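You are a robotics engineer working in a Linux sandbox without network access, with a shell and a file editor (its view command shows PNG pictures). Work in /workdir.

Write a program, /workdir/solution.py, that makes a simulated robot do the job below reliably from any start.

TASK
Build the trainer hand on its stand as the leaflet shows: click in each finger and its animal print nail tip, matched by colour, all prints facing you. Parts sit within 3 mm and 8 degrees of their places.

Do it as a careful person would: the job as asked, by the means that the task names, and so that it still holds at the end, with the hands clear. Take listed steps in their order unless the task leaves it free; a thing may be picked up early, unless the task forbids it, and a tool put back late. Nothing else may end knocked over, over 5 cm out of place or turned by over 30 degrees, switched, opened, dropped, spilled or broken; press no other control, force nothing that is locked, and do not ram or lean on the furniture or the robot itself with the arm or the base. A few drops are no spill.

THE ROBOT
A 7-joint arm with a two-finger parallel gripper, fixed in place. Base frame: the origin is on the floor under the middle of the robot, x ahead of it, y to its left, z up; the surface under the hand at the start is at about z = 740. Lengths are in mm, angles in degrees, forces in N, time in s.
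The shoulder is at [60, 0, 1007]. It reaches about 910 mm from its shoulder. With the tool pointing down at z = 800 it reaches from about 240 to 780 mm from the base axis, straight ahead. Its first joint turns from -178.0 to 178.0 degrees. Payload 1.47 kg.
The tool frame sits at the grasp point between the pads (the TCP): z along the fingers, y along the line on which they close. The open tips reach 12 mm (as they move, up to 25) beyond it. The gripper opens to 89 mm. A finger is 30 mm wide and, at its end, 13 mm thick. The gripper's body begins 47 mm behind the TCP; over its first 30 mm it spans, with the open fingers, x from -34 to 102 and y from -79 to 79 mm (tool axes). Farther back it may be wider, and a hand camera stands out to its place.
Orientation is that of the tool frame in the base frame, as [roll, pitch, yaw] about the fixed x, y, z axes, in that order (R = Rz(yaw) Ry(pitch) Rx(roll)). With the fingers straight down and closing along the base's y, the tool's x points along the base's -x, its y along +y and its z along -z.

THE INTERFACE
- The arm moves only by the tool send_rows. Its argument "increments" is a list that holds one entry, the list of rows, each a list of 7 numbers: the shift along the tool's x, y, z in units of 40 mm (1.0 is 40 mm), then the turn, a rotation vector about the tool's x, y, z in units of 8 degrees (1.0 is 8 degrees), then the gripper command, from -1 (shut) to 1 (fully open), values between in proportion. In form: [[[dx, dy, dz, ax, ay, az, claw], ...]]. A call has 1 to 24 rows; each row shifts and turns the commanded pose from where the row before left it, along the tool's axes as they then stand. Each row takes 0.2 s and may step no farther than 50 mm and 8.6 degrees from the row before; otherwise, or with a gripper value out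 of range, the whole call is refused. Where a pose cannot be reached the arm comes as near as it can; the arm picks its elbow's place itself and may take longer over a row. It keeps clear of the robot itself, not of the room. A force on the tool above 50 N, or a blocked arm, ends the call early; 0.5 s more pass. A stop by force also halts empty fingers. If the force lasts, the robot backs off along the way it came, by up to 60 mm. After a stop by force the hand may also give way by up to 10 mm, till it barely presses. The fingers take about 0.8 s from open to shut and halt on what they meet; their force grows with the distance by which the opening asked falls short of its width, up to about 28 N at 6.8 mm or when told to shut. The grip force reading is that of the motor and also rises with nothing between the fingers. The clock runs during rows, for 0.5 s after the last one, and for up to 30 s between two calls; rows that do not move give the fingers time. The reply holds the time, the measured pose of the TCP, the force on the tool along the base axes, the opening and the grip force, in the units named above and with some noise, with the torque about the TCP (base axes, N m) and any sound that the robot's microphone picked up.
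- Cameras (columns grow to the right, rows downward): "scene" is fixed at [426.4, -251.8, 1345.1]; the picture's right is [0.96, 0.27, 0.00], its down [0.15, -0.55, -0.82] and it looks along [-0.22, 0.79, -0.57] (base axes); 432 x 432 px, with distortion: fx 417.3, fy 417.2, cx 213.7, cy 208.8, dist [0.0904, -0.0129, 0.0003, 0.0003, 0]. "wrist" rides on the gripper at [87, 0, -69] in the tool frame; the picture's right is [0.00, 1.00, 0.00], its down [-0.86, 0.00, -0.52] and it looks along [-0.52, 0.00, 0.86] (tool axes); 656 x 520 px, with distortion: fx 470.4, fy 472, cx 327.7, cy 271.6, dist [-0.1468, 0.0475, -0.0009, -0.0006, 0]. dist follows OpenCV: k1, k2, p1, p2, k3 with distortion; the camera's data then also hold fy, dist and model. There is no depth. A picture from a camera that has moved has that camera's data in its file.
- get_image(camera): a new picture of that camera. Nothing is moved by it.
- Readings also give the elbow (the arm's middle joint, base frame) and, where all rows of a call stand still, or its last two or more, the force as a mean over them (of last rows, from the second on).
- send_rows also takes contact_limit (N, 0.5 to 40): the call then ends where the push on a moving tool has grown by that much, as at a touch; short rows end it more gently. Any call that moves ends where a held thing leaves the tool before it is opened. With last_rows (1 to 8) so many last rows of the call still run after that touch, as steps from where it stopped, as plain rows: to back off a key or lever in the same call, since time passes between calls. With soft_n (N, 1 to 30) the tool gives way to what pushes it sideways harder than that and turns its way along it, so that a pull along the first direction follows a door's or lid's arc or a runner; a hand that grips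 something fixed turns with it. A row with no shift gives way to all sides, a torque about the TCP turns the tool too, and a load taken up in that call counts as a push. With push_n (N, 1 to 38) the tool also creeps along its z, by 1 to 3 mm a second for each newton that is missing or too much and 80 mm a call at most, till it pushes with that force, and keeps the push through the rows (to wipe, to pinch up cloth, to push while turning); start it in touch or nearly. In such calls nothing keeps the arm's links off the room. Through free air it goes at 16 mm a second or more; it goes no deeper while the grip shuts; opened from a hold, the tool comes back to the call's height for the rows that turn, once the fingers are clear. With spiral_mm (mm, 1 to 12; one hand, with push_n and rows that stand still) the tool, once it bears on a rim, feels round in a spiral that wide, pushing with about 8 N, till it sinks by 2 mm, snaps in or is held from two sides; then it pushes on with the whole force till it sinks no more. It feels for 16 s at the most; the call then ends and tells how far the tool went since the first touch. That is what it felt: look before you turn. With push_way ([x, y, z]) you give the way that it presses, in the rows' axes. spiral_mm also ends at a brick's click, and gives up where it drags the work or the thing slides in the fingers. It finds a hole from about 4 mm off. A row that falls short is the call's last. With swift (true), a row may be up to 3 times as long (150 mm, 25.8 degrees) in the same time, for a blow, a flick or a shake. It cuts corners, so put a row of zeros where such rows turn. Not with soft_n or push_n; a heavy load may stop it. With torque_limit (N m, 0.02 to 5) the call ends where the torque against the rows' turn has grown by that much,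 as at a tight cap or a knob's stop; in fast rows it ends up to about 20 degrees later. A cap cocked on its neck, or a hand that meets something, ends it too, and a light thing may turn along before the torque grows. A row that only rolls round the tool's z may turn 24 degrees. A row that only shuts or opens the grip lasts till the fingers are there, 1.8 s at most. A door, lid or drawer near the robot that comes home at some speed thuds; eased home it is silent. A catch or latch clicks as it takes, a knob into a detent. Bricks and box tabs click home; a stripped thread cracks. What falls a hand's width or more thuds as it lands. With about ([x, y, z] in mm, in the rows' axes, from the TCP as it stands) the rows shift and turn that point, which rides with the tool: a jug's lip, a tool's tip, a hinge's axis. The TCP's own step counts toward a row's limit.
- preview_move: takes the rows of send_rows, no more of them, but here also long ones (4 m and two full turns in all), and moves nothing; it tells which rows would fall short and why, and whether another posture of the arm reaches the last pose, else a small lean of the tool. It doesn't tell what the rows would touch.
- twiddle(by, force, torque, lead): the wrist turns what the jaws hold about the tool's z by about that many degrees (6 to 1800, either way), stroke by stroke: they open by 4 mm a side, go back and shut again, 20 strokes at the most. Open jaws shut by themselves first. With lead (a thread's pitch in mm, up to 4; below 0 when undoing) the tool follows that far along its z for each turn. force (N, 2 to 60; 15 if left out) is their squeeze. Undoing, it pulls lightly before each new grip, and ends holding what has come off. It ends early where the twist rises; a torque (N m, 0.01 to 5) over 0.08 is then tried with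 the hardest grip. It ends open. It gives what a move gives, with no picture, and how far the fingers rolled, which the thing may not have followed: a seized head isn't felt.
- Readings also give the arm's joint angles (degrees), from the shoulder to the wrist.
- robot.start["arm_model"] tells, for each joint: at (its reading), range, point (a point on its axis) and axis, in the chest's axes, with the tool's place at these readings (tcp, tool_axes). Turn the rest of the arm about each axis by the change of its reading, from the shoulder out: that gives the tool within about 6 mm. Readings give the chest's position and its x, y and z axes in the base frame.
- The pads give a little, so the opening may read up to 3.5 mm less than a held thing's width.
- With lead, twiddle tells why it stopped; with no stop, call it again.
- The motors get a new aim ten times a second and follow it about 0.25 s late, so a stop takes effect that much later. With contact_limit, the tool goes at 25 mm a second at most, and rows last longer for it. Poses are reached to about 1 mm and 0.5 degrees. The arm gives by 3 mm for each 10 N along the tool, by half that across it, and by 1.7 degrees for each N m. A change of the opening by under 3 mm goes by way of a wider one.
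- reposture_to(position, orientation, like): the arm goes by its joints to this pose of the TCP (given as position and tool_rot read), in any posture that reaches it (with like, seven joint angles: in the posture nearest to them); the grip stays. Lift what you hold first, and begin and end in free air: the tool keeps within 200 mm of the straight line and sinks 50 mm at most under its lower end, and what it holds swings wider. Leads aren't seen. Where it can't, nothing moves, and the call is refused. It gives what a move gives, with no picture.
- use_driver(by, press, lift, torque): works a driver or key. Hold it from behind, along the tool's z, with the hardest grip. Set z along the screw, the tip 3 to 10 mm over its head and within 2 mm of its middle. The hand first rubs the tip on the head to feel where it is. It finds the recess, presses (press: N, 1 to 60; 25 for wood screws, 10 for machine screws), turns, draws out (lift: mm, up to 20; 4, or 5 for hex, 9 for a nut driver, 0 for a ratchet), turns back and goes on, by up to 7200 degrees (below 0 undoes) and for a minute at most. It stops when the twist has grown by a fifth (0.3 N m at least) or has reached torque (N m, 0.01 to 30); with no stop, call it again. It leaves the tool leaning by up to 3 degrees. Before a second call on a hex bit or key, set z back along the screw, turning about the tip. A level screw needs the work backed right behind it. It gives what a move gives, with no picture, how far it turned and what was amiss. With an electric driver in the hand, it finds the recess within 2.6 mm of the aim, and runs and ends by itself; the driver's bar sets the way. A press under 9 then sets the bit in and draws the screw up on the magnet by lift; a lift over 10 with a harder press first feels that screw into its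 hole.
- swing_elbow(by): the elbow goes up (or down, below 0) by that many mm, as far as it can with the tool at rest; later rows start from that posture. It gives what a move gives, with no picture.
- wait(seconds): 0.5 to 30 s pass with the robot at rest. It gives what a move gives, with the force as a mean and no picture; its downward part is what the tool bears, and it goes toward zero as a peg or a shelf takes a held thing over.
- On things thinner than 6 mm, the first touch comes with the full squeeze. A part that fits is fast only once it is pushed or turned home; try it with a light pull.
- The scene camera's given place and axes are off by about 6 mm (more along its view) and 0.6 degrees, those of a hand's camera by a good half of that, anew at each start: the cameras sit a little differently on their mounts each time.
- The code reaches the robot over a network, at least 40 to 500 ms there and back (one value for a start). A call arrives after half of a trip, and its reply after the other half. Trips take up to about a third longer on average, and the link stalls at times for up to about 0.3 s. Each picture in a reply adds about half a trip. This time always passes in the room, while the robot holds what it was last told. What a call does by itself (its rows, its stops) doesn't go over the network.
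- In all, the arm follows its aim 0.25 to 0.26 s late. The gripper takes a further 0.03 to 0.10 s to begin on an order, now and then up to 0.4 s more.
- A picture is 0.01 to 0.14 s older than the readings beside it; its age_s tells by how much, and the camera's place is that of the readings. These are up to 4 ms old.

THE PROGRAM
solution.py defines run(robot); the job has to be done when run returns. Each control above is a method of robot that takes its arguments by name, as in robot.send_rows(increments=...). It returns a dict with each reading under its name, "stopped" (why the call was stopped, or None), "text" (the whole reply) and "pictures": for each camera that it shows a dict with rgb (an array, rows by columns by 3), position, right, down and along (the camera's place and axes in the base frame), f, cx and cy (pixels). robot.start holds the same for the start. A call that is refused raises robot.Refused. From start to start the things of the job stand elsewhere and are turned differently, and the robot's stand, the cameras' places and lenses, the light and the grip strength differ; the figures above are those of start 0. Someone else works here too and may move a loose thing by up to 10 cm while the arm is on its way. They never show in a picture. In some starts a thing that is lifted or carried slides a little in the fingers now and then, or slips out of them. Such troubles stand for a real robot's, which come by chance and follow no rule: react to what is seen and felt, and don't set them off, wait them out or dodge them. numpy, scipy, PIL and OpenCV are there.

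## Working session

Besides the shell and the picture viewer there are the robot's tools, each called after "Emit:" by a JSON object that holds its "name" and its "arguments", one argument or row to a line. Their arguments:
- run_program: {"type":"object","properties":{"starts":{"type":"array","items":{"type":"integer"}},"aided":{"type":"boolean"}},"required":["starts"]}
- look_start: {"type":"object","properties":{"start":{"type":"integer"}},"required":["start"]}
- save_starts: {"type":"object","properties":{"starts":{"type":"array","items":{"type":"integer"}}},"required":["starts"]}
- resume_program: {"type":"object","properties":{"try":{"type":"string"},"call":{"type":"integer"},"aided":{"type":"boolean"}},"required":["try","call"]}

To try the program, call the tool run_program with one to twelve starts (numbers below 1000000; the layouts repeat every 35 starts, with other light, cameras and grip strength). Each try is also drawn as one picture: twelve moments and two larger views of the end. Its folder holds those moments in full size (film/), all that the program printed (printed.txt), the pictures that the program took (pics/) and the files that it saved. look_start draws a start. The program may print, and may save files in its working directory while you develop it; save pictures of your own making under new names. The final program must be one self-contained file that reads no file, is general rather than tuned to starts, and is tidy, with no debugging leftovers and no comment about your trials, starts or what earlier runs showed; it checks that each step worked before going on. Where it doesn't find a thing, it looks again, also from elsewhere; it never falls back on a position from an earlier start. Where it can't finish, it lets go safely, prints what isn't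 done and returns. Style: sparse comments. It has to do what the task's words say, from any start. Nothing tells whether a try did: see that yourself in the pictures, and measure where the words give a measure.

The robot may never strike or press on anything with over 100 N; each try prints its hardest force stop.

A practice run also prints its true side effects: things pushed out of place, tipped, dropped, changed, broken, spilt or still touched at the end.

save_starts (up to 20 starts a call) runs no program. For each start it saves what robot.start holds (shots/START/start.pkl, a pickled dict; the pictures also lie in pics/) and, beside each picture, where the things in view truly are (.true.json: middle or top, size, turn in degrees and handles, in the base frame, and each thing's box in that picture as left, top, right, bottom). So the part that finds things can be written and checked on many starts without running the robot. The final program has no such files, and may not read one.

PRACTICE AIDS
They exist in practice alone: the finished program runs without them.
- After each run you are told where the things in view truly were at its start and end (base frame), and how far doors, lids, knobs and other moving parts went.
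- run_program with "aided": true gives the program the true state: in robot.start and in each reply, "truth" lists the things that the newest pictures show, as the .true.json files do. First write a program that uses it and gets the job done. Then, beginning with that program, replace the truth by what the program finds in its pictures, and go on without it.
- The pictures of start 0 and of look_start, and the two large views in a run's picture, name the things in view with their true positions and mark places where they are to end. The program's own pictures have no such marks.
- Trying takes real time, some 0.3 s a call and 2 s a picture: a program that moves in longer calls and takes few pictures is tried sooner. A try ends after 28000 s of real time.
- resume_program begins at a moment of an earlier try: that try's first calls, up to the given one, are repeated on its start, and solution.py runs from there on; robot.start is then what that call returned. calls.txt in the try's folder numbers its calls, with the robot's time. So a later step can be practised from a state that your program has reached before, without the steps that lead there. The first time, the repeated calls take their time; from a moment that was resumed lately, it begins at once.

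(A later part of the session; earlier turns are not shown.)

View /tmp/m.jpg

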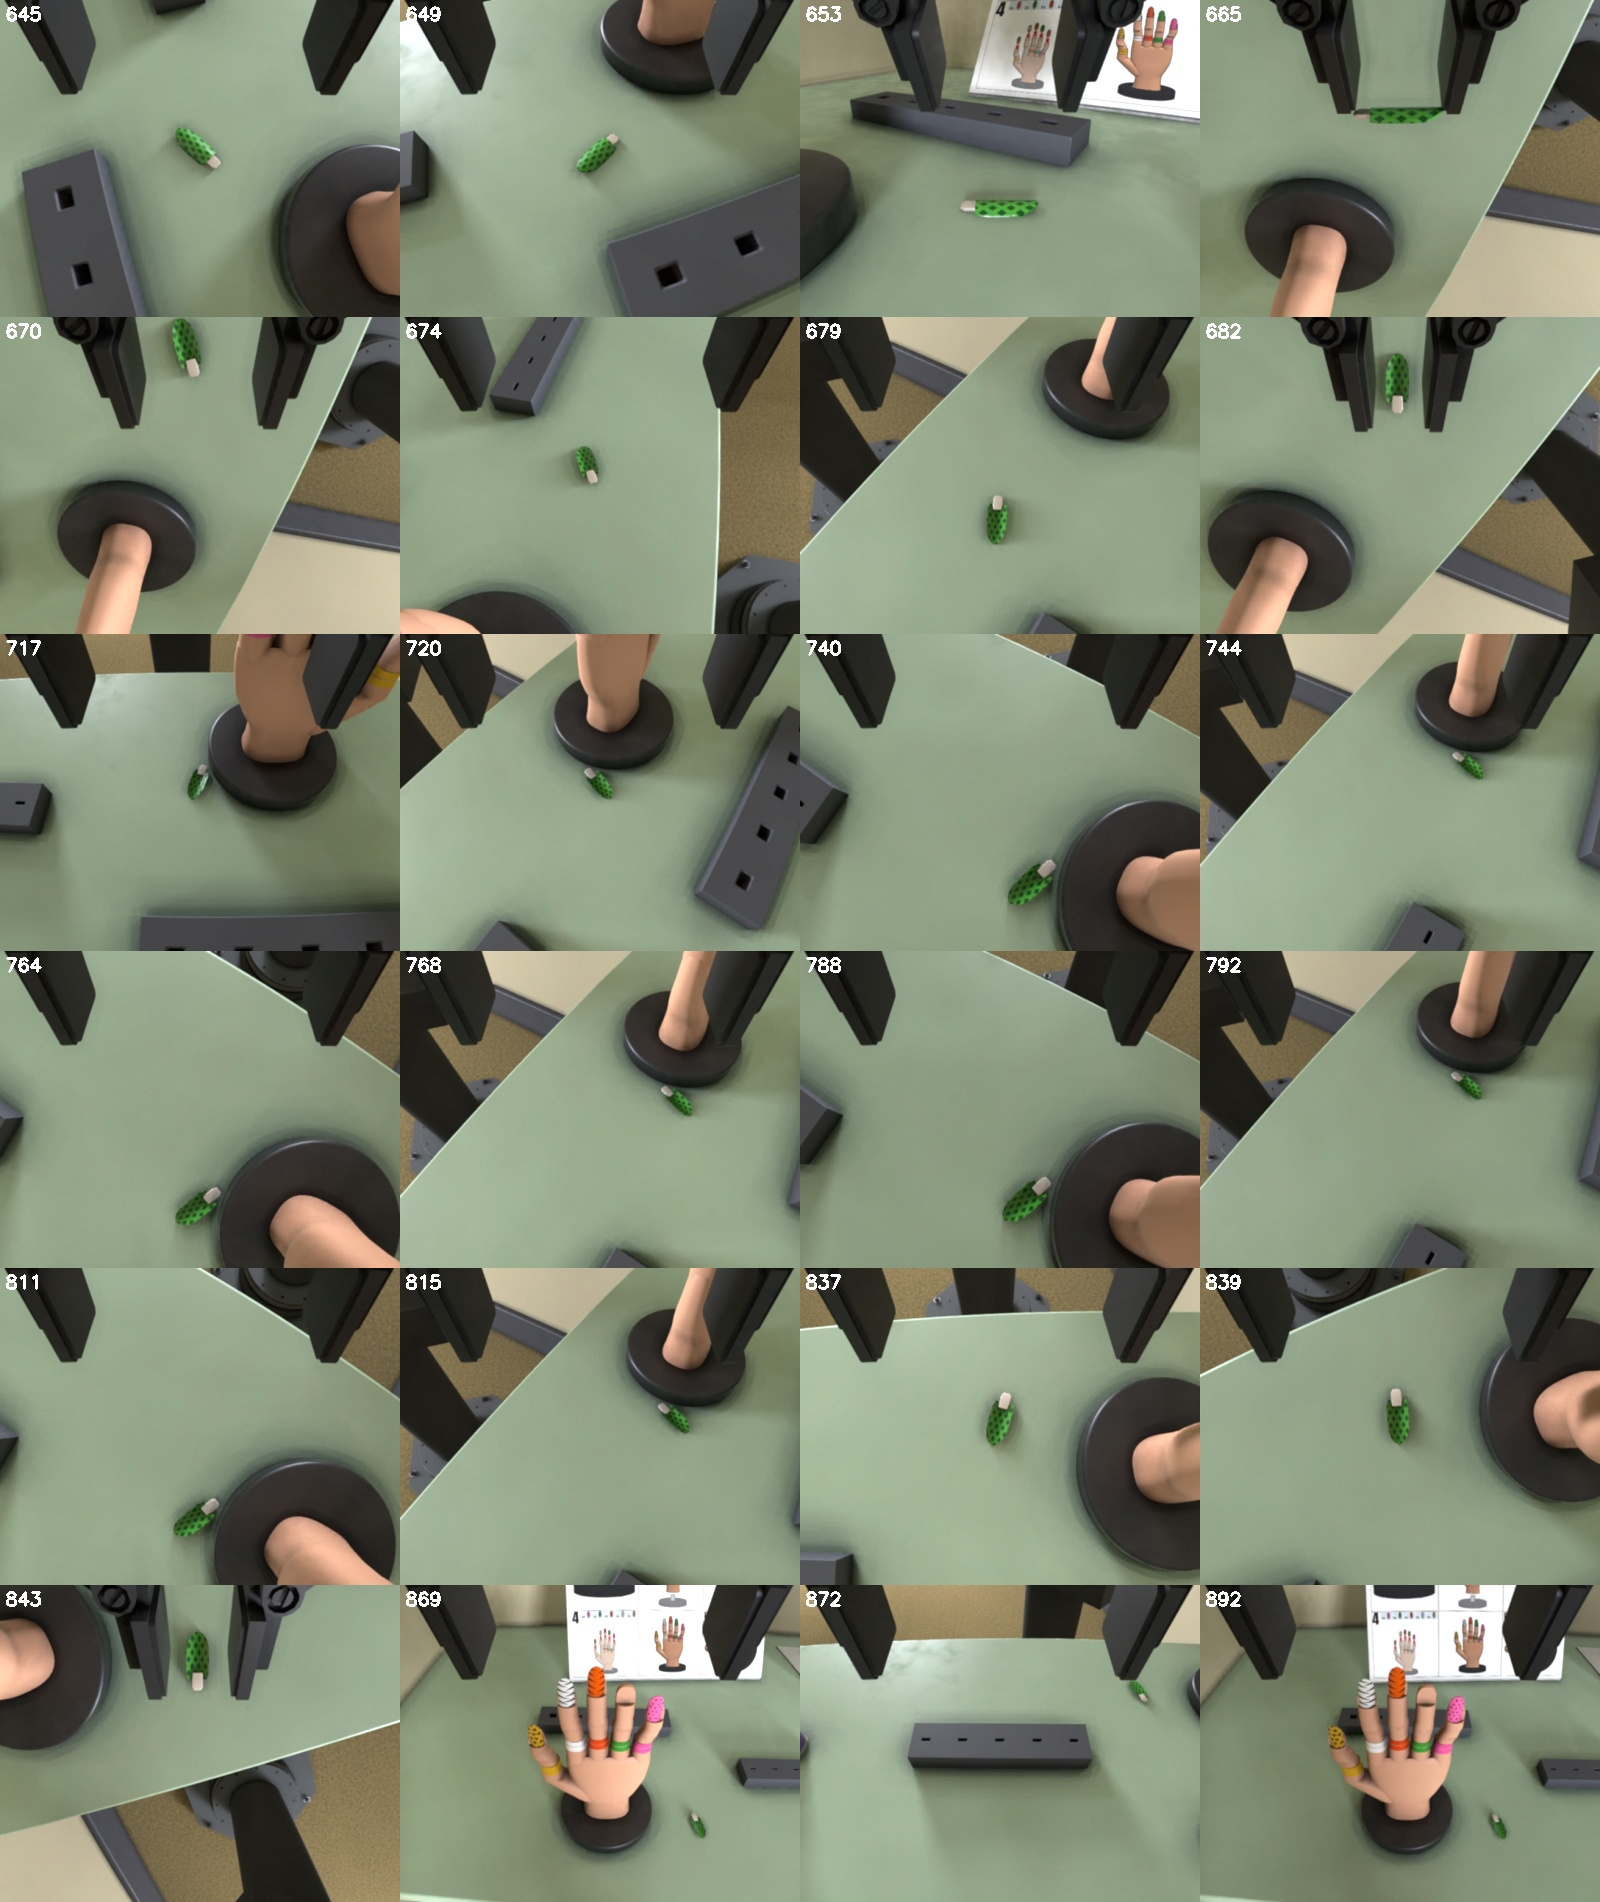

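```bash
cat /tmp/stub.py; echo ----; cat /tmp/lg; echo ----; cat /tmp/w1.py; echo ---; ls /workdir/dev; cat /workdir/dev/build.sh
```

```text
import sys; sys.path.insert(0,'/workdir/dev')
from devrun import run
----
#!/bin/bash
# lg run from to : compact log (routine lines dropped unless ALL=1)
grep -n "" /workdir/runs/$1/out.txt | sed -n "${2:-1},${3:-99999}p" | { if [ -z "$ALL" ]; then grep -v -E "see#[0-9]+ .* 0\.[6-9][0-9] d\[-?[01]\.[0-9] -?[01]\.[0-9] -?[01]\.[0-9]\] r\[-?[0-3]\.[0-9] -?[0-3]\.[0-9] -?[0-4]\.[0-9]\]|contact_limit': 3\} dz-?[01]\.[0-9] .*\{\}$|'push_n': 1\}"; else cat; fi; } | sed -E "s/,? ?.hardest press.*//; s/ f\[[^]]*\] m\[[^]]*\]//; s/'stopped': 'stopped in row ([0-9]+): (.{0,16})[^']*'?/stop\1 \2/; s/\{'contact_limit': ([0-9.]+)\}/cl\1/; s/ +/ /g; s/ nail tip/N/g; s/ finger//g; s/-0\.0([] ])/0\1/g; s/([[ ])0\.0([] ])/\10\2/g; s/^([0-9]+): +[^A-Z!]/ \x01&/; s/^ \x01[0-9]+: +/ /; s/['(){}]//g; s/ \]/]/g" | cut -c1-${W:-140}
----
import sys; sys.path.insert(0,'/tmp')
from h1 import *
from d4 import why,tau,C
import glob
def state(run,call):
    calls=sorted(int(f.split('state')[-1][:-4]) for f in glob.glob(f'/workdir/runs/{run}/state*.pkl'))
    return load(run,min(c for c in calls if c>=call))
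if __name__=='__main__':
    J,v,L=state(sys.argv[1],int(sys.argv[2])); B=J.bench
    p=next(t for t in B.things if t.name.startswith(sys.argv[3])); P=J.planner(p); G=lying_grasps(B,p,p.T)
    print(p.middle,p.T[2,:3],len(G))
    for g in G:
        w=why(P,p.T,g); tool=p.T@g.T
        if w not in('reach',) or len(sys.argv)>4: print(w,'t%d w%.0f c%.1f tilt%.0f reach%.0f'%(tau(g),g.width,g.cost,np.degrees(np.arccos(-tool[2,2])),norm(J.arm.kin.wrist(tool))),end=' | ')
---
__pycache__
arm.py
base.py
body.pkl
build.sh
cal.pkl
collect.py
devrun.py
exp1.py
exp10.py
exp11.py
exp2.py
exp3.py
exp4.py
exp5.py
exp6.py
exp7.py
exp8.py
exp9.py
fing.pkl
fit_fingers.py
fit_nail.py
fit_palm.py
harness.py
joint.py
labels.pkl
layouts.py
lib.py
mont.py
shape.py
simplan.py
src
stress.txt
sub.py
tools
vis.py
#!/bin/bash
cd /workdir/dev; cat src/*.py > lib.py
```

```bash
cd /workdir/dev; cat devrun.py; cat /tmp/h1.py; cat /tmp/d4.py | head -40; ls /workdir/runs | tail -40 | tr '\n' ' '
```

```text
from harness import *
import lib,os,traceback
OUT=None; SET=[]
def log(*a): print(*a,file=OUT,flush=True)
def fm(x,d=1): return '['+' '.join('%.*f'%(d,v) for v in x)+']'
def true(t):
    if t.name not in TRUE: return ''
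    n,x=TRUE[t.name]; return 'TRUE@%d %s y%.0f t%.0f'%(n,fm(x['centre'],0),x['yaw'],x['tilt'])
def instrument():
    n=[0]
    oi=Bench.inspect
    def inspect(s,t,views,look_alikes=False):
        T0=t.T; m0=t.middle; r=oi(s,t,views,look_alikes)
        if len(views)==1:
            n[0]+=1
            try:
                im=overlay(views[0],[t],s.known()); c=np.clip(views[0].pixels(apply(views[0].parent(t),t.middle))*2,[300,300],[1012,740]).astype(int)
                cv2.imwrite('o%03d.jpg'%n[0],im[c[1]-300:c[1]+300,c[0]-300:c[0]+300][::-1,::-1,::-1])
            except Exception as e: log('overlay',e)
        log('   see#%d %s %.2f d%s r%s'%(n[0],t.name,r,fm(t.middle-m0),fm(turn_of(inv(T0)@t.T))),'held' if t.held else '')
        return r
    Bench.inspect=inspect
    ol=Bench.locate
    def locate(s,t,*a,**k):
        r=ol(s,t,*a,**k); log('   locate',t.name,r and (fm(t.middle,0),round(bearing(t.T[:,0])),fm(t.T[2,:3],2),t.base and t.base.name),true(t)); return r
    Bench.locate=locate
    om=Job.moves
    def moves(s,p,*a,**k):
        t0=time.time(); r=om(s,p,*a,**k)
        if getattr(s,'dry',0): return r
        if not p.held or not r or time.time()-t0>4: log(' plan',p.name,[('%s t%d w%.0f c%.1f'%(b.name if b else 'table',np.degrees(np.arccos(-g.T[2,2])),g.width,g.cost)) for g,b,T in r],'%.1fs'%(time.time()-t0))
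        return r
    Job.moves=moves
    osh=Job.shut_in
    def shut_in(s):
        s.dry=1; t0=time.time(); r=osh(s); s.dry=0; log(' shut_in',[p.name for p in r],'%.0fs'%(time.time()-t0)); return r
    Job.shut_in=shut_in
    def wrapm(name):
        o=getattr(Job,name)
        def f(s,*a,**k):
            log('%s %s @%.0fs call %d'%(name.upper(),' '.join(x.name for x in (s.load,)+a if isinstance(x,Thing)),s.arm.reply['clock'],s.arm.robot.n))
            if s.table is not None: pickle.dump(state_of(s),open('state%d.pkl'%s.arm.robot.n,'wb'))
            try: return o(s,*a,**k)
            except Trouble as e: log('  !! TROUBLE',e,brief(s.arm)); raise
            finally:
                if name=='survey' and s.table is not None: pickle.dump(({t.name:(t.T,t.base and t.base.name) for t in s.bench.things},s.table,s.bench.room,s.arm.mount),open('bench%d.pkl'%s.surveys,'wb'))
        setattr(Job,name,f)
    for name in('survey','take','place','face_front','check_hand','put_down','examine','drag'): wrapm(name)
    og=Job.give_up_on
    def give_up_on(s,t,why):
        if 'missed' in why: log('   MISS opening',s.last_grip)
        return og(s,t,why)
    Job.give_up_on=give_up_on
    oh=Bench.hidden
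    def hidden(s,t,v): log('   visible points',len(outline(v,t,s.known(),3)[0])); return oh(s,t,v)
    Bench.hidden=hidden
    ogr=Arm.grip
    def grip(s,w,rows=1):
        ogr(s,w,rows)
        if rows==2: Job.last_grip=(s.opening,s.force,s.reply['stopped'])
    Arm.grip=grip
    oa=Job.advance
    def advance(s):
        try: return oa(s)
        except Trouble: raise
        except Exception: log('BUG',traceback.format_exc()); raise
    Job.advance=advance
    os_=Arm.settle
    def settle(s,T,*a,**k):
        n0=s.robot.n; os_(s,T,*a,**k); SET.append((s.robot.n-n0,distance(s.T,T),angle(s.T,T)))
    Arm.settle=settle
    of=Arm.follow
    def follow(s,path,**o):
        r=of(s,path,**o)
        if o: s.peak=[v for k,v in s.reply.items() if k.startswith('hardest')]
        if o or not r or (len(path)<=3 and s.width==0 and all(T is path[0] for T in path) and s.reply['gripper_force']>5 and getattr(s,'_w',1)!=0):
            log('     ',{k:v for k,v in o.items() if k!='push_way'},'dz%.1f'%(s.T[2,3]-path[-1][2,3]),*(['pk',str(s.peak[0])[:5]] if o and s.peak else []),brief(s))
        s._w=s.width
        return r
    Arm.follow=follow
def stress(robot,odds):
    rng=np.random.default_rng(int(abs(robot.start['pictures']['wrist']['f'])*1000)+odds.get('seed',0)); done=set(); op=Job.place; ol=Arm.take_legs; pend=[]
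    def drop(A,p,f):
        log('DROP',p.name,'f%.2f'%f,fm(A.T[:3,3],0)); A.grip(min(A.opening+12,OPEN)); A.grip(0,2)
    def take_legs(A,legs,load):
        if not pend or load is None: return ol(A,legs,load)
        f=pend.pop(); P=[A.aim]+[L[0] for L in legs]; d=np.cumsum([distance(a,b) for a,b in zip(P,P[1:])]); k=min(np.searchsorted(d,f*d[-1]),len(legs)-1)
        if legs[k][1] is None:
            t=1-(d[k]-f*d[-1])/max(distance(P[k],P[k+1]),1); W=between(P[k],P[k+1],5); legs=legs[:k]+[(W[int(np.clip(t,0,.999)*len(W))],None)]
        else: legs=legs[:k+1]
        ol(A,legs,load); drop(A,load,f); return False
    def place(s,base,T):
        p,A=s.load,s.arm; kind='N' if p in s.bench.nails else 'F' if p in s.bench.fingers else 'P'
        if p not in done:
            done.add(p)
            if rng.random()<odds.get(kind,0):
                if kind!='P': pend.append(rng.uniform(0,1))
                else:
                    foot=apply(A.aim@p.T,0*UP); f=rng.uniform(0,.4); to=foot*(1-f)+T[:3,3]*f; to[2]=foot[2]+10
                    for _ in range(20):
                        R=turn(UP,rng.uniform(-60,60))@turn((A.aim@p.T)[:3,0],rng.choice([-1,1])*22)
                        if A.travel(pose(to,R)@pose(-foot)@A.aim,s.bench.hazards(),p): break
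                    log('DROP palm'); A.grip(OPEN); A.grip(0,2); s.check_load()
        return op(s,base,T)
    Job.place=place; Arm.take_legs=take_legs
    if odds.get('stop'):
        oa=Job.advance
        Job.advance=lambda s: not(s.in_place(s.bench.palm) and not s.stale and not s.load and not s.askew()) and oa(s)
        Job.fetch_first=lambda s: False
def run(robot):
    global OUT
    OUT=open('out.txt','w'); robot=Spy(robot); instrument(); stress(robot,eval(open('/workdir/dev/stress.txt').read())); t0=time.time()
    J=Job(robot)
    try: J.build()
    except Exception: log(traceback.format_exc()); print(traceback.format_exc()[-600:])
    B=J.bench
    for t in B.fingers+B.nails:
        if t.fast and t.T is not None: log('  rel',t.name,fm(untwist(inv(B.home(t)[1])@t.local)))
    S=np.array(SET+[(1,0,0)]); log('settle calls %.1f err mean %.2f max %.2f ang %.2f max %.2f'%(S[:,0].mean(),S[:,1].mean(),S[:,1].max(),S[:,2].mean(),S[:,2].max()))
    log('END real %.0fs cpu %.0fs'%(time.time()-t0,time.process_time()))
from harness import *
import lib
def load(run,call):
    L=spied(run); r=Rb(); r.start=L[0][2]; J=Job(r); restore(J,pickle.load(open(f'/workdir/runs/{run}/state{call}.pkl','rb')))
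    k=next(i for i in range(call+1,len(L)) if L[i][0]=='get_image'); o=next(L[i][2]['opening'] for i in range(k,0,-1) if 'opening' in L[i][2])
    return J,View(L[k][2]['pictures']['wrist'],o,J.arm.mount,J.arm.tint),L
class Rb: pass
def crop(view,things,others,t):
    im=overlay(view,things,others); c=np.clip(view.pixels(apply(view.parent(t),t.middle))*2,[260,260],[1052,780]).astype(int)
    return im[c[1]-260:c[1]+260,c[0]-260:c[0]+260][::-1,::-1,::-1]
if __name__=='__main__':
    J,v,L=load('018_start8',371); B,p=J.bench,J.load; T0=p.T; ims=[]
    print(untwist(T0))
    for d in (SQUARE_IN_HAND,np.array([2,1,3,2,3,1.]),IN_HAND):
        out=[]
        for T in [T0]+B.variants(p,[v]):
            p.T=T; s=refine([(p,[v],d)],B.known(),(10,6,3,2,2))[0]; out.append((s,likeness(p,p.T[None],B.sights(p,[v]))[0],p.T)); 
        p.T=T0
        for s,l,T in out: print('%.2f %.2f'%(s,l),apply(T,p.mesh.middle)-p.middle,turn_of(T@inv(T0)))
        print()
        p.T=max(out,key=lambda o:o[0]+.3*o[1])[2]; ims.append(crop(v,[p],B.known(),p)); p.T=T0
    cv2.imwrite('/tmp/m.jpg',np.hstack(ims))
from simplan import *
import collections
def why(P,T,g,least=0.9):
    tool=P.tool_at(T,g); above=shifted(tool,UP*HOVER); k=P.kin; opening=min(g.width+7,89)
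    if tool[2,2]>-.2: return 'up'
    r=max(norm(k.wrist(tool)),norm(k.wrist(above)))
    if r>REACH: return 'reach'
    h=hand_heights(tool,g.width); touch=g.touch and T[2,2]<.9
    if h[:2].min()<least-2*touch: return 'jawlow'
    if h[2:].min()<least+3.5: return 'low%d'%h.argmin()
    for t in P.bench.known(P.part)+[None]:
        c=t.cloud if t else P.bench.room
        for hh in (0,20,45):
            if hand_gap(shifted(tool,UP*hh),opening,c,8)<least:
                m,hf=hand_boxes(opening); Q=(c-tool[:3,3]-UP*hh)@tool[:3,:3]
                return 'hit %s b%d'%(t.name[:8] if t else 'room',np.argmin([norm(np.maximum(abs(Q-a)-b,0),axis=1).min() for a,b in zip(m,hf)]))
    own=apply(tool@inv(g.T),P.part.points)
    if min(hand_gap(shifted(tool,UP*hh),opening,own) for hh in (0,10,25,HOVER))<.4: return 'self'
    Q=k.postures(tool)
    if not Q: return 'noposture'
    if max(k.links_gap(q,P.cloud) for q in Q)<=8: return 'links'
    return 'ok' if P.effort(T,g)<99 else 'above'
def tau(g): return round(np.degrees(np.arccos(-g.T[2,2])))
C=lambda it:dict(collections.Counter(it))
if __name__=='__main__':
  for s,c in [(1,1),(3,0),(5,4),(6,1),(7,0),(7,4),(12,1),(31,1),(32,0)]:
    J=job_for(s); B,tab,kin=J.bench,J.table,J.arm.kin
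    B.stand.put(upright(B.stand.T[:3,3],J.front())); B.palm.put(B.stand.T@pose([0,0,18]),B.stand)
    p=B.fingers[c]; P=J.planner(p); G=lying_grasps(B,p,p.T); goal=B.palm.T@pose(SOCKETS[c])
    print(s,p.name,len(G),'up',p.T[2,:3],'start',C(why(P,p.T,g) for g in G))
    print('   ok at start',sorted(tau(g) for g in G if why(P,p.T,g)=='ok'))
    print('   goal',C(why(P,goal,g) for g in G), sorted(tau(g) for g in G if why(P,goal,g)=='ok'))
    print('   top', C(why(P,goal,g) for g in top_grasps(B,p) if g.square))
    for h,T in B.holes(p,(0,180)):
        print('   hole r%d'%norm((T[:3,3]-kin.shoulder)[:2]),C(why(P,T,g) for g in G if why(P,p.T,g)=='ok'), C(why(P,T,g) for g in top_grasps(B,p)).get('ok'))
031_start166 031_start167 032_start168 032_start169 032_start170 032_start171 032_start172 032_start173 032_start174 032_start175 032_start176 032_start177 032_start178 032_start179 033_start177 033_start179 034_start142 034_start143 034_start144 034_start145 034_start146 034_start147 034_start148 034_start177 035_start144 035_start146 035_start148 035_start177 036_start180 036_start181 036_start182 036_start183 036_start184 036_start185 036_start186 036_start187 036_start188 036_start189 036_start190 036_start191 
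```

```bash
cd /workdir/runs; grep -c "^DRAG" */out.txt | grep -v ":0" | tr '\n' ' '; echo; for r in 035_start144 035_start146 035_start148 034_start147 034_start145; do echo "== $r"; grep -n -A14 "^DRAG" $r/out.txt | sed -E "s/,? ?.hardest press.*//; s/ +/ /g" | cut -c1-150 | head -48; done
```

```text
026_start140/out.txt:11 026_start141/out.txt:7 026_start143/out.txt:8 026_start145/out.txt:27 026_start146/out.txt:9 026_start149/out.txt:13 029_start140/out.txt:2 029_start143/out.txt:3 029_start146/out.txt:2 029_start149/out.txt:2 030_start146/out.txt:16 030_start149/out.txt:16 031_start158/out.txt:1 033_start177/out.txt:2 033_start179/out.txt:2 034_start148/out.txt:1 035_start144/out.txt:6 035_start146/out.txt:2 035_start148/out.txt:5 
== 035_start144
375:DRAG cheetah nail tip @1237s call 571
376- {'contact_limit': 3} dz-0.3 1251s p[402.7, 623.8, 774.9] f[0.1 0.5 0.6] m[0.01, -0.01, 0.0] o0.2 {}
377- {'contact_limit': 1.5} dz5.7 1255s p[402.6, 624.2, 767.9] f[0.5 0. 0.5] m[-0.04, 0.0, -0.03] o0.2 {'stopped': 'stopped in row 10: the force on th
378- {'push_n': 3} dz-0.3 1257s p[408.8, 618.8, 767.6] f[0.1 0.9 2.2] m[0.04, 0.05, 0.03] o0.2 {}
379- {'push_n': 3} dz0.2 1258s p[414.1, 612.5, 767.8] f[-1.3 1.2 2.9] m[0.03, 0.03, -0.02] o0.2 {}
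380- {'push_n': 3} dz-0.1 1260s p[419.8, 607.4, 767.7] f[-0.1 0.3 2.8] m[0.06, 0.0, -0.03] o0.2 {}
381- {'push_n': 3} dz0.0 1262s p[426.5, 600.4, 767.7] f[-0.2 -0.4 2.7] m[-0.01, 0.09, 0.0] o0.2 {}
382- {'push_n': 3} dz0.0 1264s p[432.0, 594.9, 767.7] f[-0.6 1.5 3.5] m[-0.01, 0.06, -0.02] o0.2 {}
383- {'push_n': 3} dz0.1 1266s p[438.3, 588.9, 767.8] f[-0.4 1.3 3. ] m[0.0, 0.04, -0.04] o0.2 {}
384- {'push_n': 3} dz-0.1 1268s p[444.4, 582.7, 767.7] f[0.1 0.9 3.1] m[0.01, 0.05, 0.0] o0.2 {}
385- {'push_n': 3} dz0.1 1270s p[450.7, 576.2, 767.8] f[-1.2 0.8 3.5] m[-0.02, 0.02, -0.01] o0.2 {}
386-EXAMINE cheetah nail tip @1272s call 584
387- locate cheetah nail tip ('[450 575 741]', 113, '[0.03 -1.00 0.00]', None) TRUE@589 [450 575 742] y112 t89
388- see#89 cheetah nail tip 0.89 d[-0.0 0.0 0.0] r[-0.1 0.1 0.7] 
389- plan cheetah nail tip ['table t89 w36 c0.0'] 3.7s
--
459:DRAG snake nail tip @1565s call 733
460- {'contact_limit': 3} dz-0.5 1582s p[504.0, 608.7, 776.0] f[0.7 0.2 0.4] m[-0.01, 0.01, -0.01] o0.0 {}
461- {'contact_limit': 1.5} dz6.6 1585s p[504.1, 609.4, 770.1] f[-0.3 -0.4 1.2] m[-0.01, 0.01, 0.0] o0.0 {'stopped': 'stopped in row 7: the force on t
462- {'push_n': 3} dz-0.3 1587s p[500.1, 602.1, 769.8] f[0.3 1.8 2.6] m[0.0, -0.01, 0.0] o0.0 {}
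463- {'push_n': 3} dz0.2 1589s p[495.6, 594.3, 770.0] f[0.1 1.2 4.4] m[-0.02, -0.04, 0.0] o0.0 {}
464- {'push_n': 3} dz-0.1 1590s p[491.0, 586.4, 769.9] f[0. 0.7 2.6] m[0.03, -0.02, 0.02] o0.0 {}
465- {'push_n': 3} dz0.1 1592s p[486.9, 579.2, 770.0] f[-0.3 0. 2.2] m[-0.08, -0.01, 0.0] o0.0 {}
466- {'push_n': 3} dz-0.2 1594s p[482.1, 571.5, 769.8] f[0.6 0.6 3.7] m[0.0, -0.03, -0.05] o0.0 {}
467- {'push_n': 3} dz0.1 1596s p[477.2, 564.3, 769.9] f[0.3 0.2 2.9] m[-0.03, -0.04, 0.02] o0.0 {}
468- {'push_n': 3} dz0.1 1598s p[472.8, 556.2, 770.0] f[1.7 1. 2.7] m[-0.02, -0.08, 0.03] o0.0 {}
469- {'push_n': 3} dz-0.1 1600s p[468.1, 548.2, 769.9] f[-0.4 0.5 3.1] m[0.01, -0.01, 0.03] o0.0 {}
470-EXAMINE snake nail tip @1602s call 747
471- locate snake nail tip ('[467 538 741]', -143, '[-0.05 1.00 -0.02]', None) TRUE@752 [466 538 742] y-143 t90
472- see#104 snake nail tip 0.79 d[-0.0 -0.0 -0.0] r[0.1 0.1 -0.0] 
473- plan snake nail tip ['table t91 w14 c0.3', 'tip holder t34 w14 c0.0', 'ring finger t0 w3 c0.0'] 1.8s
--
518:DRAG tiger nail tip @1740s call 820
519- {'contact_limit': 3} dz-1.0 1753s p[361.2, 585.8, 794.3] f[-0.2 -0.2 0.3] m[0.01, 0.0, 0.03] o0.0 {}
520- {'contact_limit': 1.5} dz5.5 1758s p[361.5, 586.2, 787.8] f[ 0.3 -0.1 0.4] m[0.03, 0.01, 0.01] o0.0 {'stopped': 'stopped in row 10: the force on 
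521- {'push_n': 3} dz-0.2 1760s p[362.1, 578.5, 787.6] f[0.3 0.7 3.3] m[0.02, 0.01, 0.01] o0.0 {}
522- {'push_n': 3} dz0.1 1762s p[361.8, 570.4, 787.7] f[-0.2 -0.1 3.2] m[0.03, -0.01, -0.01] o0.0 {}
523- {'push_n': 3} dz-0.3 1764s p[361.8, 561.9, 787.4] f[-0.6 0.9 2.8] m[0.03, 0.01, -0.01] o0.0 {}
524- {'push_n': 3} dz-2.4 1766s p[362.1, 551.1, 785.0] f[ 0. -0.1 -0.4] m[0.04, -0.01, -0.01] o0.0 {}
525- {'push_n': 3} dz-0.8 1768s p[362.0, 544.7, 784.2] f[-1.2 1.3 1.8] m[0.03, -0.05, 0.06] o0.0 {}
526- {'push_n': 3} dz0.1 1769s p[361.5, 536.2, 784.3] f[-0.2 1.6 2.4] m[0.03, -0.01, 0.01] o0.0 {}
527- {'push_n': 3} dz-3.0 1771s p[361.5, 526.1, 781.3] f[ 0.1 -0.5 -0.6] m[-0.03, 0.0, -0.02] o0.0 {}
528-EXAMINE tiger nail tip @1773s call 833
529- locate tiger nail tip ('[352 537 741]', -43, '[0.09 -1.00 0.04]', None) TRUE@839 [351 536 742] y-42 t89
530- see#115 tiger nail tip 0.76 d[-0.4 0.2 -0.9] r[-3.5 -2.9 -1.9] 
531- plan tiger nail tip [] 2.3s
532:DRAG tiger nail tip @1783s call 839
533- {} dz0.1 1803s p[353.7, 546.2, 812.2] f[ 0.1 0.2 -0.3] m[0.01, 0.0, -0.03] o0.0 {}
== 035_start146
414:DRAG zebra nail tip @1376s call 686
415- {} dz0.3 1407s p[284.2, 599.9, 816.2] f[0.1 0.2 0.1] m[0.04, 0.0, -0.01] o0.0 {}
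416- {'contact_limit': 3} dz-0.2 1409s p[284.9, 600.0, 778.7] f[ 0.3 0.2 -0.4] m[0.01, 0.01, 0.02] o0.0 {}
417- {'contact_limit': 1.5} dz5.0 1413s p[284.4, 600.3, 770.9] f[ 0.1 -1.1 0.4] m[0.0, 0.03, 0.03] o0.0 {'stopped': 'stopped in row 12: the force on t
418- {'push_n': 3} dz-1.1 1415s p[276.5, 602.8, 769.8] f[0.2 0.8 3.3] m[0.0, 0.03, 0.02] o0.0 {}
419- {'push_n': 3} dz-1.7 1416s p[267.9, 605.6, 768.1] f[0.7 0.3 1. ] m[0.02, 0.01, -0.01] o0.0 {}
420- {'push_n': 3} dz-0.2 1418s p[260.6, 607.4, 767.9] f[ 2.2 -0.6 2.7] m[-0.02, 0.0, -0.01] o0.0 {}
421- {'push_n': 3} dz0.2 1420s p[251.9, 610.2, 768.1] f[ 1.7 -1.3 3.9] m[-0.02, -0.02, 0.03] o0.0 {}
422- {'push_n': 3} dz-0.1 1422s p[243.1, 612.7, 768.0] f[ 1.1 -0.1 3.3] m[-0.05, -0.03, 0.01] o0.0 {}
423- {'push_n': 3} dz-0.2 1423s p[234.1, 615.4, 767.8] f[ 0.1 -0.8 2. ] m[0.02, -0.02, 0.01] o0.0 {}
424- {'push_n': 3} dz0.1 1425s p[227.0, 617.5, 767.9] f[1.2 0. 2.6] m[-0.03, -0.02, 0.0] o0.0 {}
425- {'push_n': 3} dz0.2 1427s p[217.7, 620.2, 768.1] f[ 1.3 -1.2 3.1] m[-0.03, 0.01, -0.01] o0.0 {}
426-EXAMINE zebra nail tip @1428s call 702
427- see#100 finger holder 0.73 d[0.2 -0.8 -0.2] r[0.0 0.1 -0.5] 
428- locate zebra nail tip ('[269 601 742]', -70, '[-0.11 -0.99 -0.01]', None) TRUE@711 [269 601 742] y-70 t89
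--
431:DRAG zebra nail tip @1448s call 711
432- {} dz-0.1 1471s p[264.3, 597.8, 816.0] f[-0.1 0.1 -0.1] m[-0.02, 0.01, 0.03] o0.2 {}
433- {'contact_limit': 3} dz-0.8 1473s p[265.1, 598.5, 778.3] f[-0.6 0.7 0.2] m[0.0, 0.0, -0.04] o0.2 {}
434- {'contact_limit': 1.5} dz5.3 1478s p[264.9, 598.2, 771.4] f[-0.3 -0.9 -0.2] m[-0.01, 0.03, 0.01] o0.2 {'stopped': 'stopped in row 11: the force o
435- {'push_n': 3} dz-0.4 1480s p[257.0, 600.8, 771.0] f[ 0.4 -0.1 3.3] m[-0.02, -0.03, -0.03] o0.2 {}
436- {'push_n': 3} dz0.1 1482s p[247.4, 602.6, 771.1] f[1. 0.4 3.4] m[-0.02, -0.04, 0.01] o0.2 {}
437- {'push_n': 3} dz0.0 1484s p[238.7, 604.7, 771.1] f[ 0.5 -0.3 2.1] m[0.0, -0.04, -0.01] o0.2 {}
438- {'push_n': 3} dz0.0 1485s p[231.0, 606.8, 771.1] f[ 1.4 -1.1 2.7] m[-0.02, -0.03, 0.0] o0.2 {}
439- {'push_n': 3} dz0.1 1487s p[222.3, 608.8, 771.2] f[ 1.1 -0.1 2.4] m[0.01, -0.04, 0.02] o0.2 {}
440- {'push_n': 3} dz0.0 1489s p[213.9, 610.8, 771.2] f[ 0.4 -0.7 3. ] m[-0.03, -0.04, -0.01] o0.2 {}
441- {'push_n': 3} dz-0.3 1490s p[205.0, 612.6, 770.9] f[-0.3 -0.2 2.3] m[-0.05, -0.05, -0.02] o0.2 {}
442- {'push_n': 3} dz0.1 1492s p[197.4, 615.0, 771.0] f[0.2 0. 3.7] m[-0.03, 0.0, -0.01] o0.2 {}
443-EXAMINE zebra nail tip @1494s call 728
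444- locate zebra nail tip ('[206 616 741]', -71, '[-0.17 -0.99 0.01]', None) TRUE@738 [206 616 742] y-71 t89
445- see#100 zebra nail tip 0.76 d[-0.0 0.1 -1.1] r[1.1 -0.3 -5.8] 
== 035_start148
458:DRAG leopard nail tip @1314s call 683
459- {'contact_limit': 3} dz1.0 1329s p[468.7, 372.9, 797.3] f[-0.5 1.1 0.1] m[-0.02, 0.0, 0.0] o0.0 {}
460- {'contact_limit': 1.5} dz4.6 1337s p[469.3, 372.1, 787.9] f[-0.3 0.6 0.4] m[-0.01, 0.01, 0.01] o0.0 {'stopped': 'stopped in row 10: the force on 
461- {'push_n': 3} dz-0.4 1338s p[462.5, 368.4, 787.5] f[0.5 0.9 3. ] m[-0.02, 0.0, -0.02] o0.0 {}
462- {'push_n': 3} dz0.0 1340s p[454.9, 364.0, 787.5] f[1.4 0.1 3.2] m[-0.02, -0.05, 0.04] o0.0 {}
463- {'push_n': 3} dz0.3 1342s p[447.2, 359.5, 787.8] f[1.1 0.5 3.7] m[0.02, -0.05, 0.03] o0.0 {}
464- {'push_n': 3} dz-0.3 1343s p[439.4, 354.1, 787.5] f[1.7 0.5 2.7] m[0.0, -0.03, 0.01] o0.0 {}
465- {'push_n': 3} dz-0.4 1345s p[431.7, 349.7, 787.1] f[1. 0.1 2.5] m[0.02, -0.05, -0.01] o0.0 {}
466- {'push_n': 3} dz-0.3 1346s p[423.9, 344.6, 786.8] f[1.6 1. 3.3] m[0.01, -0.08, -0.03] o0.0 {}
467- {'push_n': 3} dz0.0 1348s p[417.0, 340.4, 786.8] f[ 0.4 -0.4 3.3] m[0.0, -0.06, -0.02] o0.0 {}
468- {'push_n': 3} dz-0.1 1350s p[409.1, 336.1, 786.7] f[-0.3 -0.1 3.5] m[0.03, -0.08, -0.02] o0.0 {}
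469-EXAMINE leopard nail tip @1351s call 700
470- locate leopard nail tip ('[402 330 741]', -121, '[-0.04 -1.00 0.06]', None) TRUE@706 [402 330 742] y-122 t89
471- see#88 leopard nail tip 0.89 d[-0.1 -0.0 -0.0] r[0.5 -0.2 0.3] 
472- plan leopard nail tip ['table t86 w36 c0.0'] 2.3s
--
611:DRAG cheetah nail tip @1818s call 959
612- {'contact_limit': 3} dz-0.3 1853s p[380.1, 374.8, 778.9] f[ 0.7 0.2 -0.2] m[-0.05, 0.0, -0.01] o0.2 {}
613- {'contact_limit': 1.5} dz5.6 1857s p[380.1, 374.6, 771.8] f[ 0.8 0.1 -0.1] m[0.02, 0.03, 0.02] o0.2 {'stopped': 'stopped in row 9: the force on t
614- {'push_n': 3} dz-0.5 1858s p[380.6, 366.6, 771.3] f[-0.7 1.7 3. ] m[0.04, 0.0, -0.01] o0.2 {}
615- {'push_n': 3} dz0.1 1860s p[380.1, 358.4, 771.4] f[-0.3 1.2 2.7] m[0.04, 0.07, -0.02] o0.2 {}
616- {'push_n': 3} dz0.0 1861s p[380.1, 349.9, 771.4] f[-0.9 0.6 2.7] m[0.04, 0.03, 0.02] o0.2 {}
617- {'push_n': 3} dz0.1 1863s p[380.4, 341.0, 771.5] f[0.7 0.7 3.5] m[0.01, -0.02, 0.0] o0.2 {}
618- {'push_n': 3} dz-0.3 1864s p[380.7, 332.8, 771.2] f[-0.7 1.5 2.7] m[0.01, 0.01, -0.02] o0.2 {}
619- {'push_n': 3} dz0.2 1866s p[380.2, 323.4, 771.4] f[0.2 1.8 3.1] m[0.05, 0.01, -0.03] o0.2 {}
620- {'push_n': 3} dz-0.1 1868s p[380.2, 315.8, 771.3] f[-0.8 1.4 3.9] m[0.03, 0.06, 0.05] o0.2 {}
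621- {'push_n': 3} dz-0.1 1869s p[380.3, 306.3, 771.2] f[0.5 1. 2.9] m[0.05, 0.01, -0.01] o0.2 {}
622-EXAMINE cheetah nail tip @1871s call 974
623- locate cheetah nail tip ('[375 307 741]', 122, '[0.01 -1.00 0.01]', None) TRUE@985 [376 307 742] y122 t89
624- see#114 cheetah nail tip 0.88 d[0.0 -0.0 -0.1] r[0.3 -0.1 -2.6] 
625- plan cheetah nail tip ['table t89 w36 c0.0'] 6.8s
--
645:DRAG snake nail tip @1951s call 1015
646- {} dz-0.4 1974s p[378.5, 405.9, 812.4] f[ 0. -0.4 -0.1] m[0.0, 0.03, -0.01] o0.0 {}
647- !! TROUBLE the arm has no room 1974s p[378.5, 405.9, 812.4] f[ 0. -0.4 -0.1] m[0.0, 0.03, -0.01] o0.0 {}
648- plan cheetah nail tip [] 0.0s
649- plan snake nail tip [] 2.1s
650- plan tiger nail tip [] 1.7s
651:DRAG snake nail tip @1977s call 1019
652- {'contact_limit': 3} dz-1.2 1991s p[377.0, 385.2, 776.6] f[ 0.6 -0.7 0.1] m[-0.01, -0.01, -0.02] o0.0 {}
653- {'contact_limit': 1.5} dz5.4 1997s p[376.9, 385.9, 770.2] f[-0.5 0.4 0.5] m[-0.02, 0.02, -0.03] o0.0 {'stopped': 'stopped in row 8: the force on 
654- {'push_n': 3} dz-0.3 1999s p[380.8, 393.8, 769.9] f[-0.9 -1.9 3.9] m[0.01, 0.01, 0.0] o0.0 {}
655- {'push_n': 3} dz-0.2 2000s p[385.0, 400.0, 769.7] f[-0.4 -0.4 2.1] m[0.0, 0.0, 0.0] o0.0 {}
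656- {'push_n': 3} dz0.2 2002s p[388.9, 407.8, 769.9] f[-0.8 -0.6 2.9] m[-0.02, 0.02, 0.03] o0.0 {}
657- plan cheetah nail tip [] 0.0s
658-EXAMINE snake nail tip @2004s call 1030
659- locate snake nail tip ('[388 417 741]', -104, '[-0.12 -0.99 0.05]', None) TRUE@1037 [389 417 742] y-105 t89
660- see#117 snake nail tip 0.71 d[-0.0 -0.0 -0.1] r[-0.1 -0.0 0.8] 
== 034_start147
== 034_start145
```

```bash
cd /workdir/dev; cat harness.py
```

```text
from lib import *
import pickle,time,sys
np.set_printoptions(suppress=True,precision=2,linewidth=200)
CAL=pickle.load(open('/workdir/dev/cal.pkl','rb'))
def truth_cloud(T,skip=()):
    C=[]
    for n,t in T.items():
        if any(s in n for s in skip): continue
        h=np.array(t['size'])/2
        if t['tilt']>30: h=h[[0,2,1]]
        P=box_cloud(-h,h,8 if h.max()<150 else 20)
        if 'leaflet' in n: P=P[P[:,2]<(P[:,1]+h[1])/h[1]*h[2]*1.3-h[2]+15]
        C.append(P@turn(UP,t['yaw']).T+t['centre'])
    return np.vstack(C)
def down(p,yaw): return pose(p,turn(UP,yaw)@np.diag([1.,-1,-1]))
def overlay(view,things,others=()):
    im=(np.clip(view.rgb.astype(float)*1.5/255,0,1)**0.85*255).astype(np.uint8); im=cv2.resize(im,None,fx=2,fy=2,interpolation=cv2.INTER_CUBIC)
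    for t in things:
        P,uv,n,_=outline(view,t,list(things)+list(others),4)
        for p in uv*2+.5: cv2.circle(im,(int(p[0]*16),int(p[1]*16)),14,(0,255,255),-1,cv2.LINE_AA,4)
    return im
def brief(A):
    r=A.reply; extra={k:v for k,v in r.items() if k not in('text','pictures','truth','clock','position','tool_rot','force','moment','opening','gripper_force','joint angles','elbow','chest position','chest axes','mean force','arm_model') and v is not None and not k.startswith('joints allow') and not k.startswith('stopped in') and not k.startswith('hardest') and not k.startswith('stops so')}
    extra={k[:40]:str(v)[:(45 if k=='stopped' and 'as much' in v else 200)] for k,v in extra.items()}
    return '%.0fs p%s f%s m%s o%.1f %s'%(r['clock'],r['position'],A.force.round(1),r['moment'],r['opening'],extra)
TRUE={}
class Spy:
    def __init__(s,robot): s._r=robot; s.start=robot.start; s.Refused=robot.Refused; s.n=0; s.f=open('spy.pkl','wb'); s.dump(('start',{},robot.start))
    def dump(s,x):
        r=dict(x[2])
        if 'pictures' in r: r['pictures']={k:dict(p,rgb=cv2.imencode('.png',p['rgb'])[1]) for k,p in r['pictures'].items()}
        pickle.dump((x[0],x[1],r),s.f); s.f.flush()
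    def __getattr__(s,n):
        def call(**kw):
            try: r=getattr(s._r,n)(**kw)
            except s.Refused as e: print('REFUSED',n,str(e)[:150]); raise
            s.n+=1; s.dump((n,kw,r)); TRUE.update({t['name'].replace('trainer ','').replace('hand ',''):(s.n,t) for t in r.get('truth') or []}); return r
        return call
def spied(run):
    import glob
    f=open(glob.glob(f'/workdir/runs/{run}*/spy.pkl')[0],'rb'); L=[]
    while True:
        try: L.append(pickle.load(f))
        except Exception: break
        for p in L[-1][2].get('pictures',{}).values(): p['rgb']=cv2.imdecode(p['rgb'],1)
    return L
def tool_of(r): return pose(r['position'],Rotation.from_euler('xyz',r['tool_rot'],degrees=True).as_matrix())
def views_of(run,mount=None):
    mount=np.eye(4) if mount is None else mount; V=[]; o=89; T={}; tint=np.zeros(3)
    for n,kw,r in spied(run):
        o=r.get('opening',o)
        for t in r.get('truth',[]): T.setdefault(t['name'],t)
        if n=='get_image' and 'wrist' in r['pictures']: V.append(View(r['pictures']['wrist'],o,mount,tint))
    tint[:]=table_tint(V[:5])
    return V,T
def true_things(T):
    out=[]
    def add(n,mesh,Tm,c=None): t=Thing(n,mesh,c); t.T=Tm; out.append(t)
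    for n,t in T.items():
        c=np.array(t['centre']); U=upright([*c[:2],740],t['yaw'])
        if n=='hand stand': add(n,stand_mesh(),U)
        if n=='trainer palm': add(n,palm_mesh(),U@pose([14.5,0,0]))
        if n=='finger holder': add(n,holder_mesh(FINGER_HOLDER),U)
        if n=='tip holder': add(n,holder_mesh(TIP_HOLDER),U)
        for i in range(5):
            if n=='trainer '+FINGER_NAMES[i]:
                m=finger_mesh(i); R=turn(UP,t['yaw'])@turn(X,t['tilt'])
                add(n,m,pose(c-R@(m.middle-[0,0,.6]),R),i)
            if n==PRINT_NAMES[i]+' nail tip': add(n,nail_mesh(i),shifted(U,UP*20),i)
    return out
class Done(BaseException): pass
class Replay:
    class Refused(Exception): pass
    def __init__(s,run,upto=10**9): s.L=spied(run); s.start=s.L[0][2]; s.n=0; s.upto=upto
    def __getattr__(s,n):
        def call(**kw):
            s.n+=1
            if s.n>=min(len(s.L),s.upto+1): raise Done()
            assert s.L[s.n][0]==n,(s.n,n,s.L[s.n][0]); return s.L[s.n][2]
        return call
def state_of(J):
    return dict(things={t.name:(t.local,t.base and t.base.name,t.held,t.fast) for t in J.bench.things},table=J.table,room=J.bench.room.astype(np.float32),mount=J.arm.mount.copy(),tint=J.arm.tint,
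        load=J.load and J.load.name,rest=J.rest,aim=J.arm.aim,width=J.arm.width,reply={k:v for k,v in J.arm.reply.items() if k not in('pictures','text','truth')},surveys=J.surveys,failed=J.failed)
def restore(J,S):
    by={t.name:t for t in J.bench.things}
    for n,(T,b,h,f) in S['things'].items(): t=by[n]; t.local,t.base,t.held,t.fast=T,by.get(b),h,f
    J.table,J.bench.room,J.arm.tint,J.load,J.rest,J.surveys=S['table'],S['room'],S['tint'],by.get(S['load']),S['rest'],S['surveys']
    J.failed=S.get('failed',[]); J.stale=False; J.arm.mount[:]=S['mount']; J.arm.read(S['reply']); J.arm.aim,J.arm.width=S['aim'],S['width']; return J
def box_cloud(low, high, step):
    axes = [np.linspace(a, b, int((b - a) / step) + 2) for a, b in zip(low, high)]
    grid = np.stack(np.meshgrid(*axes), -1).reshape(-1, 3)
    return grid[(np.isclose(grid, low) | np.isclose(grid, high)).any(1)]
```

Emit:
{"name": "save_starts", "arguments": {
  "starts": [190,191]
}}

```text
shots/190: start.pkl, pics/000_scene.true.json, pics/000_wrist.true.json
shots/191: start.pkl, pics/000_scene.true.json, pics/000_wrist.true.json
```

```bash
cd /workdir/runs; ls 036_start191/pics/*wrist.png | sed 's/.*\///; s/_wrist.png//' | tr '\n' ' '; echo; ls 036_start190/pics/*wrist.png | sed 's/.*\///; s/_wrist.png//' | tr '\n' ' '
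```

```text
000 005 007 009 012 014 017 020 024 042 044 052 055 071 086 091 108 110 118 123 139 141 150 154 168 178 182 199 201 214 218 229 236 241 256 258 260 262 264 267 271 275 294 301 303 316 327 331 345 349 357 369 371 383 386 394 396 410 413 423 437 439 455 457 459 461 463 466 469 471 474 476 484 499 503 513 526 528 541 543 545 547 549 552 555 559 562 565 578 580 582 584 586 590 593 595 598 601 611 623 645 649 653 665 670 674 679 682 700 702 704 706 708 712 715 717 720 740 744 764 768 788 792 811 815 837 839 843 857 860 862 864 866 869 872 875 877 879 881 883 886 889 892 
000 005 007 009 012 014 017 020 024 038 046 053 066 074 079 091 098 103 115 127 132 144 151 156 169 178 181 194 198 211 213 227 232 245 255 258 270 276 288 296 305 309 324 326 334 338 349 361 363 374 387 391 401 409 412 423 435 440 451 462 464 477 479 481 483 485 489 492 494 497 500 512 524 540 544 557 560 578 582 585 587 589 591 593 597 600 602 605 619 622 626 628 630 632 634 637 640 643 646 649 652 654 656 658 661 664 666 669 672 674 676 678 680 684 687 689 692 696 698 700 702 704 707 710 714 717 720 722 724 726 728 731 734 737 
```

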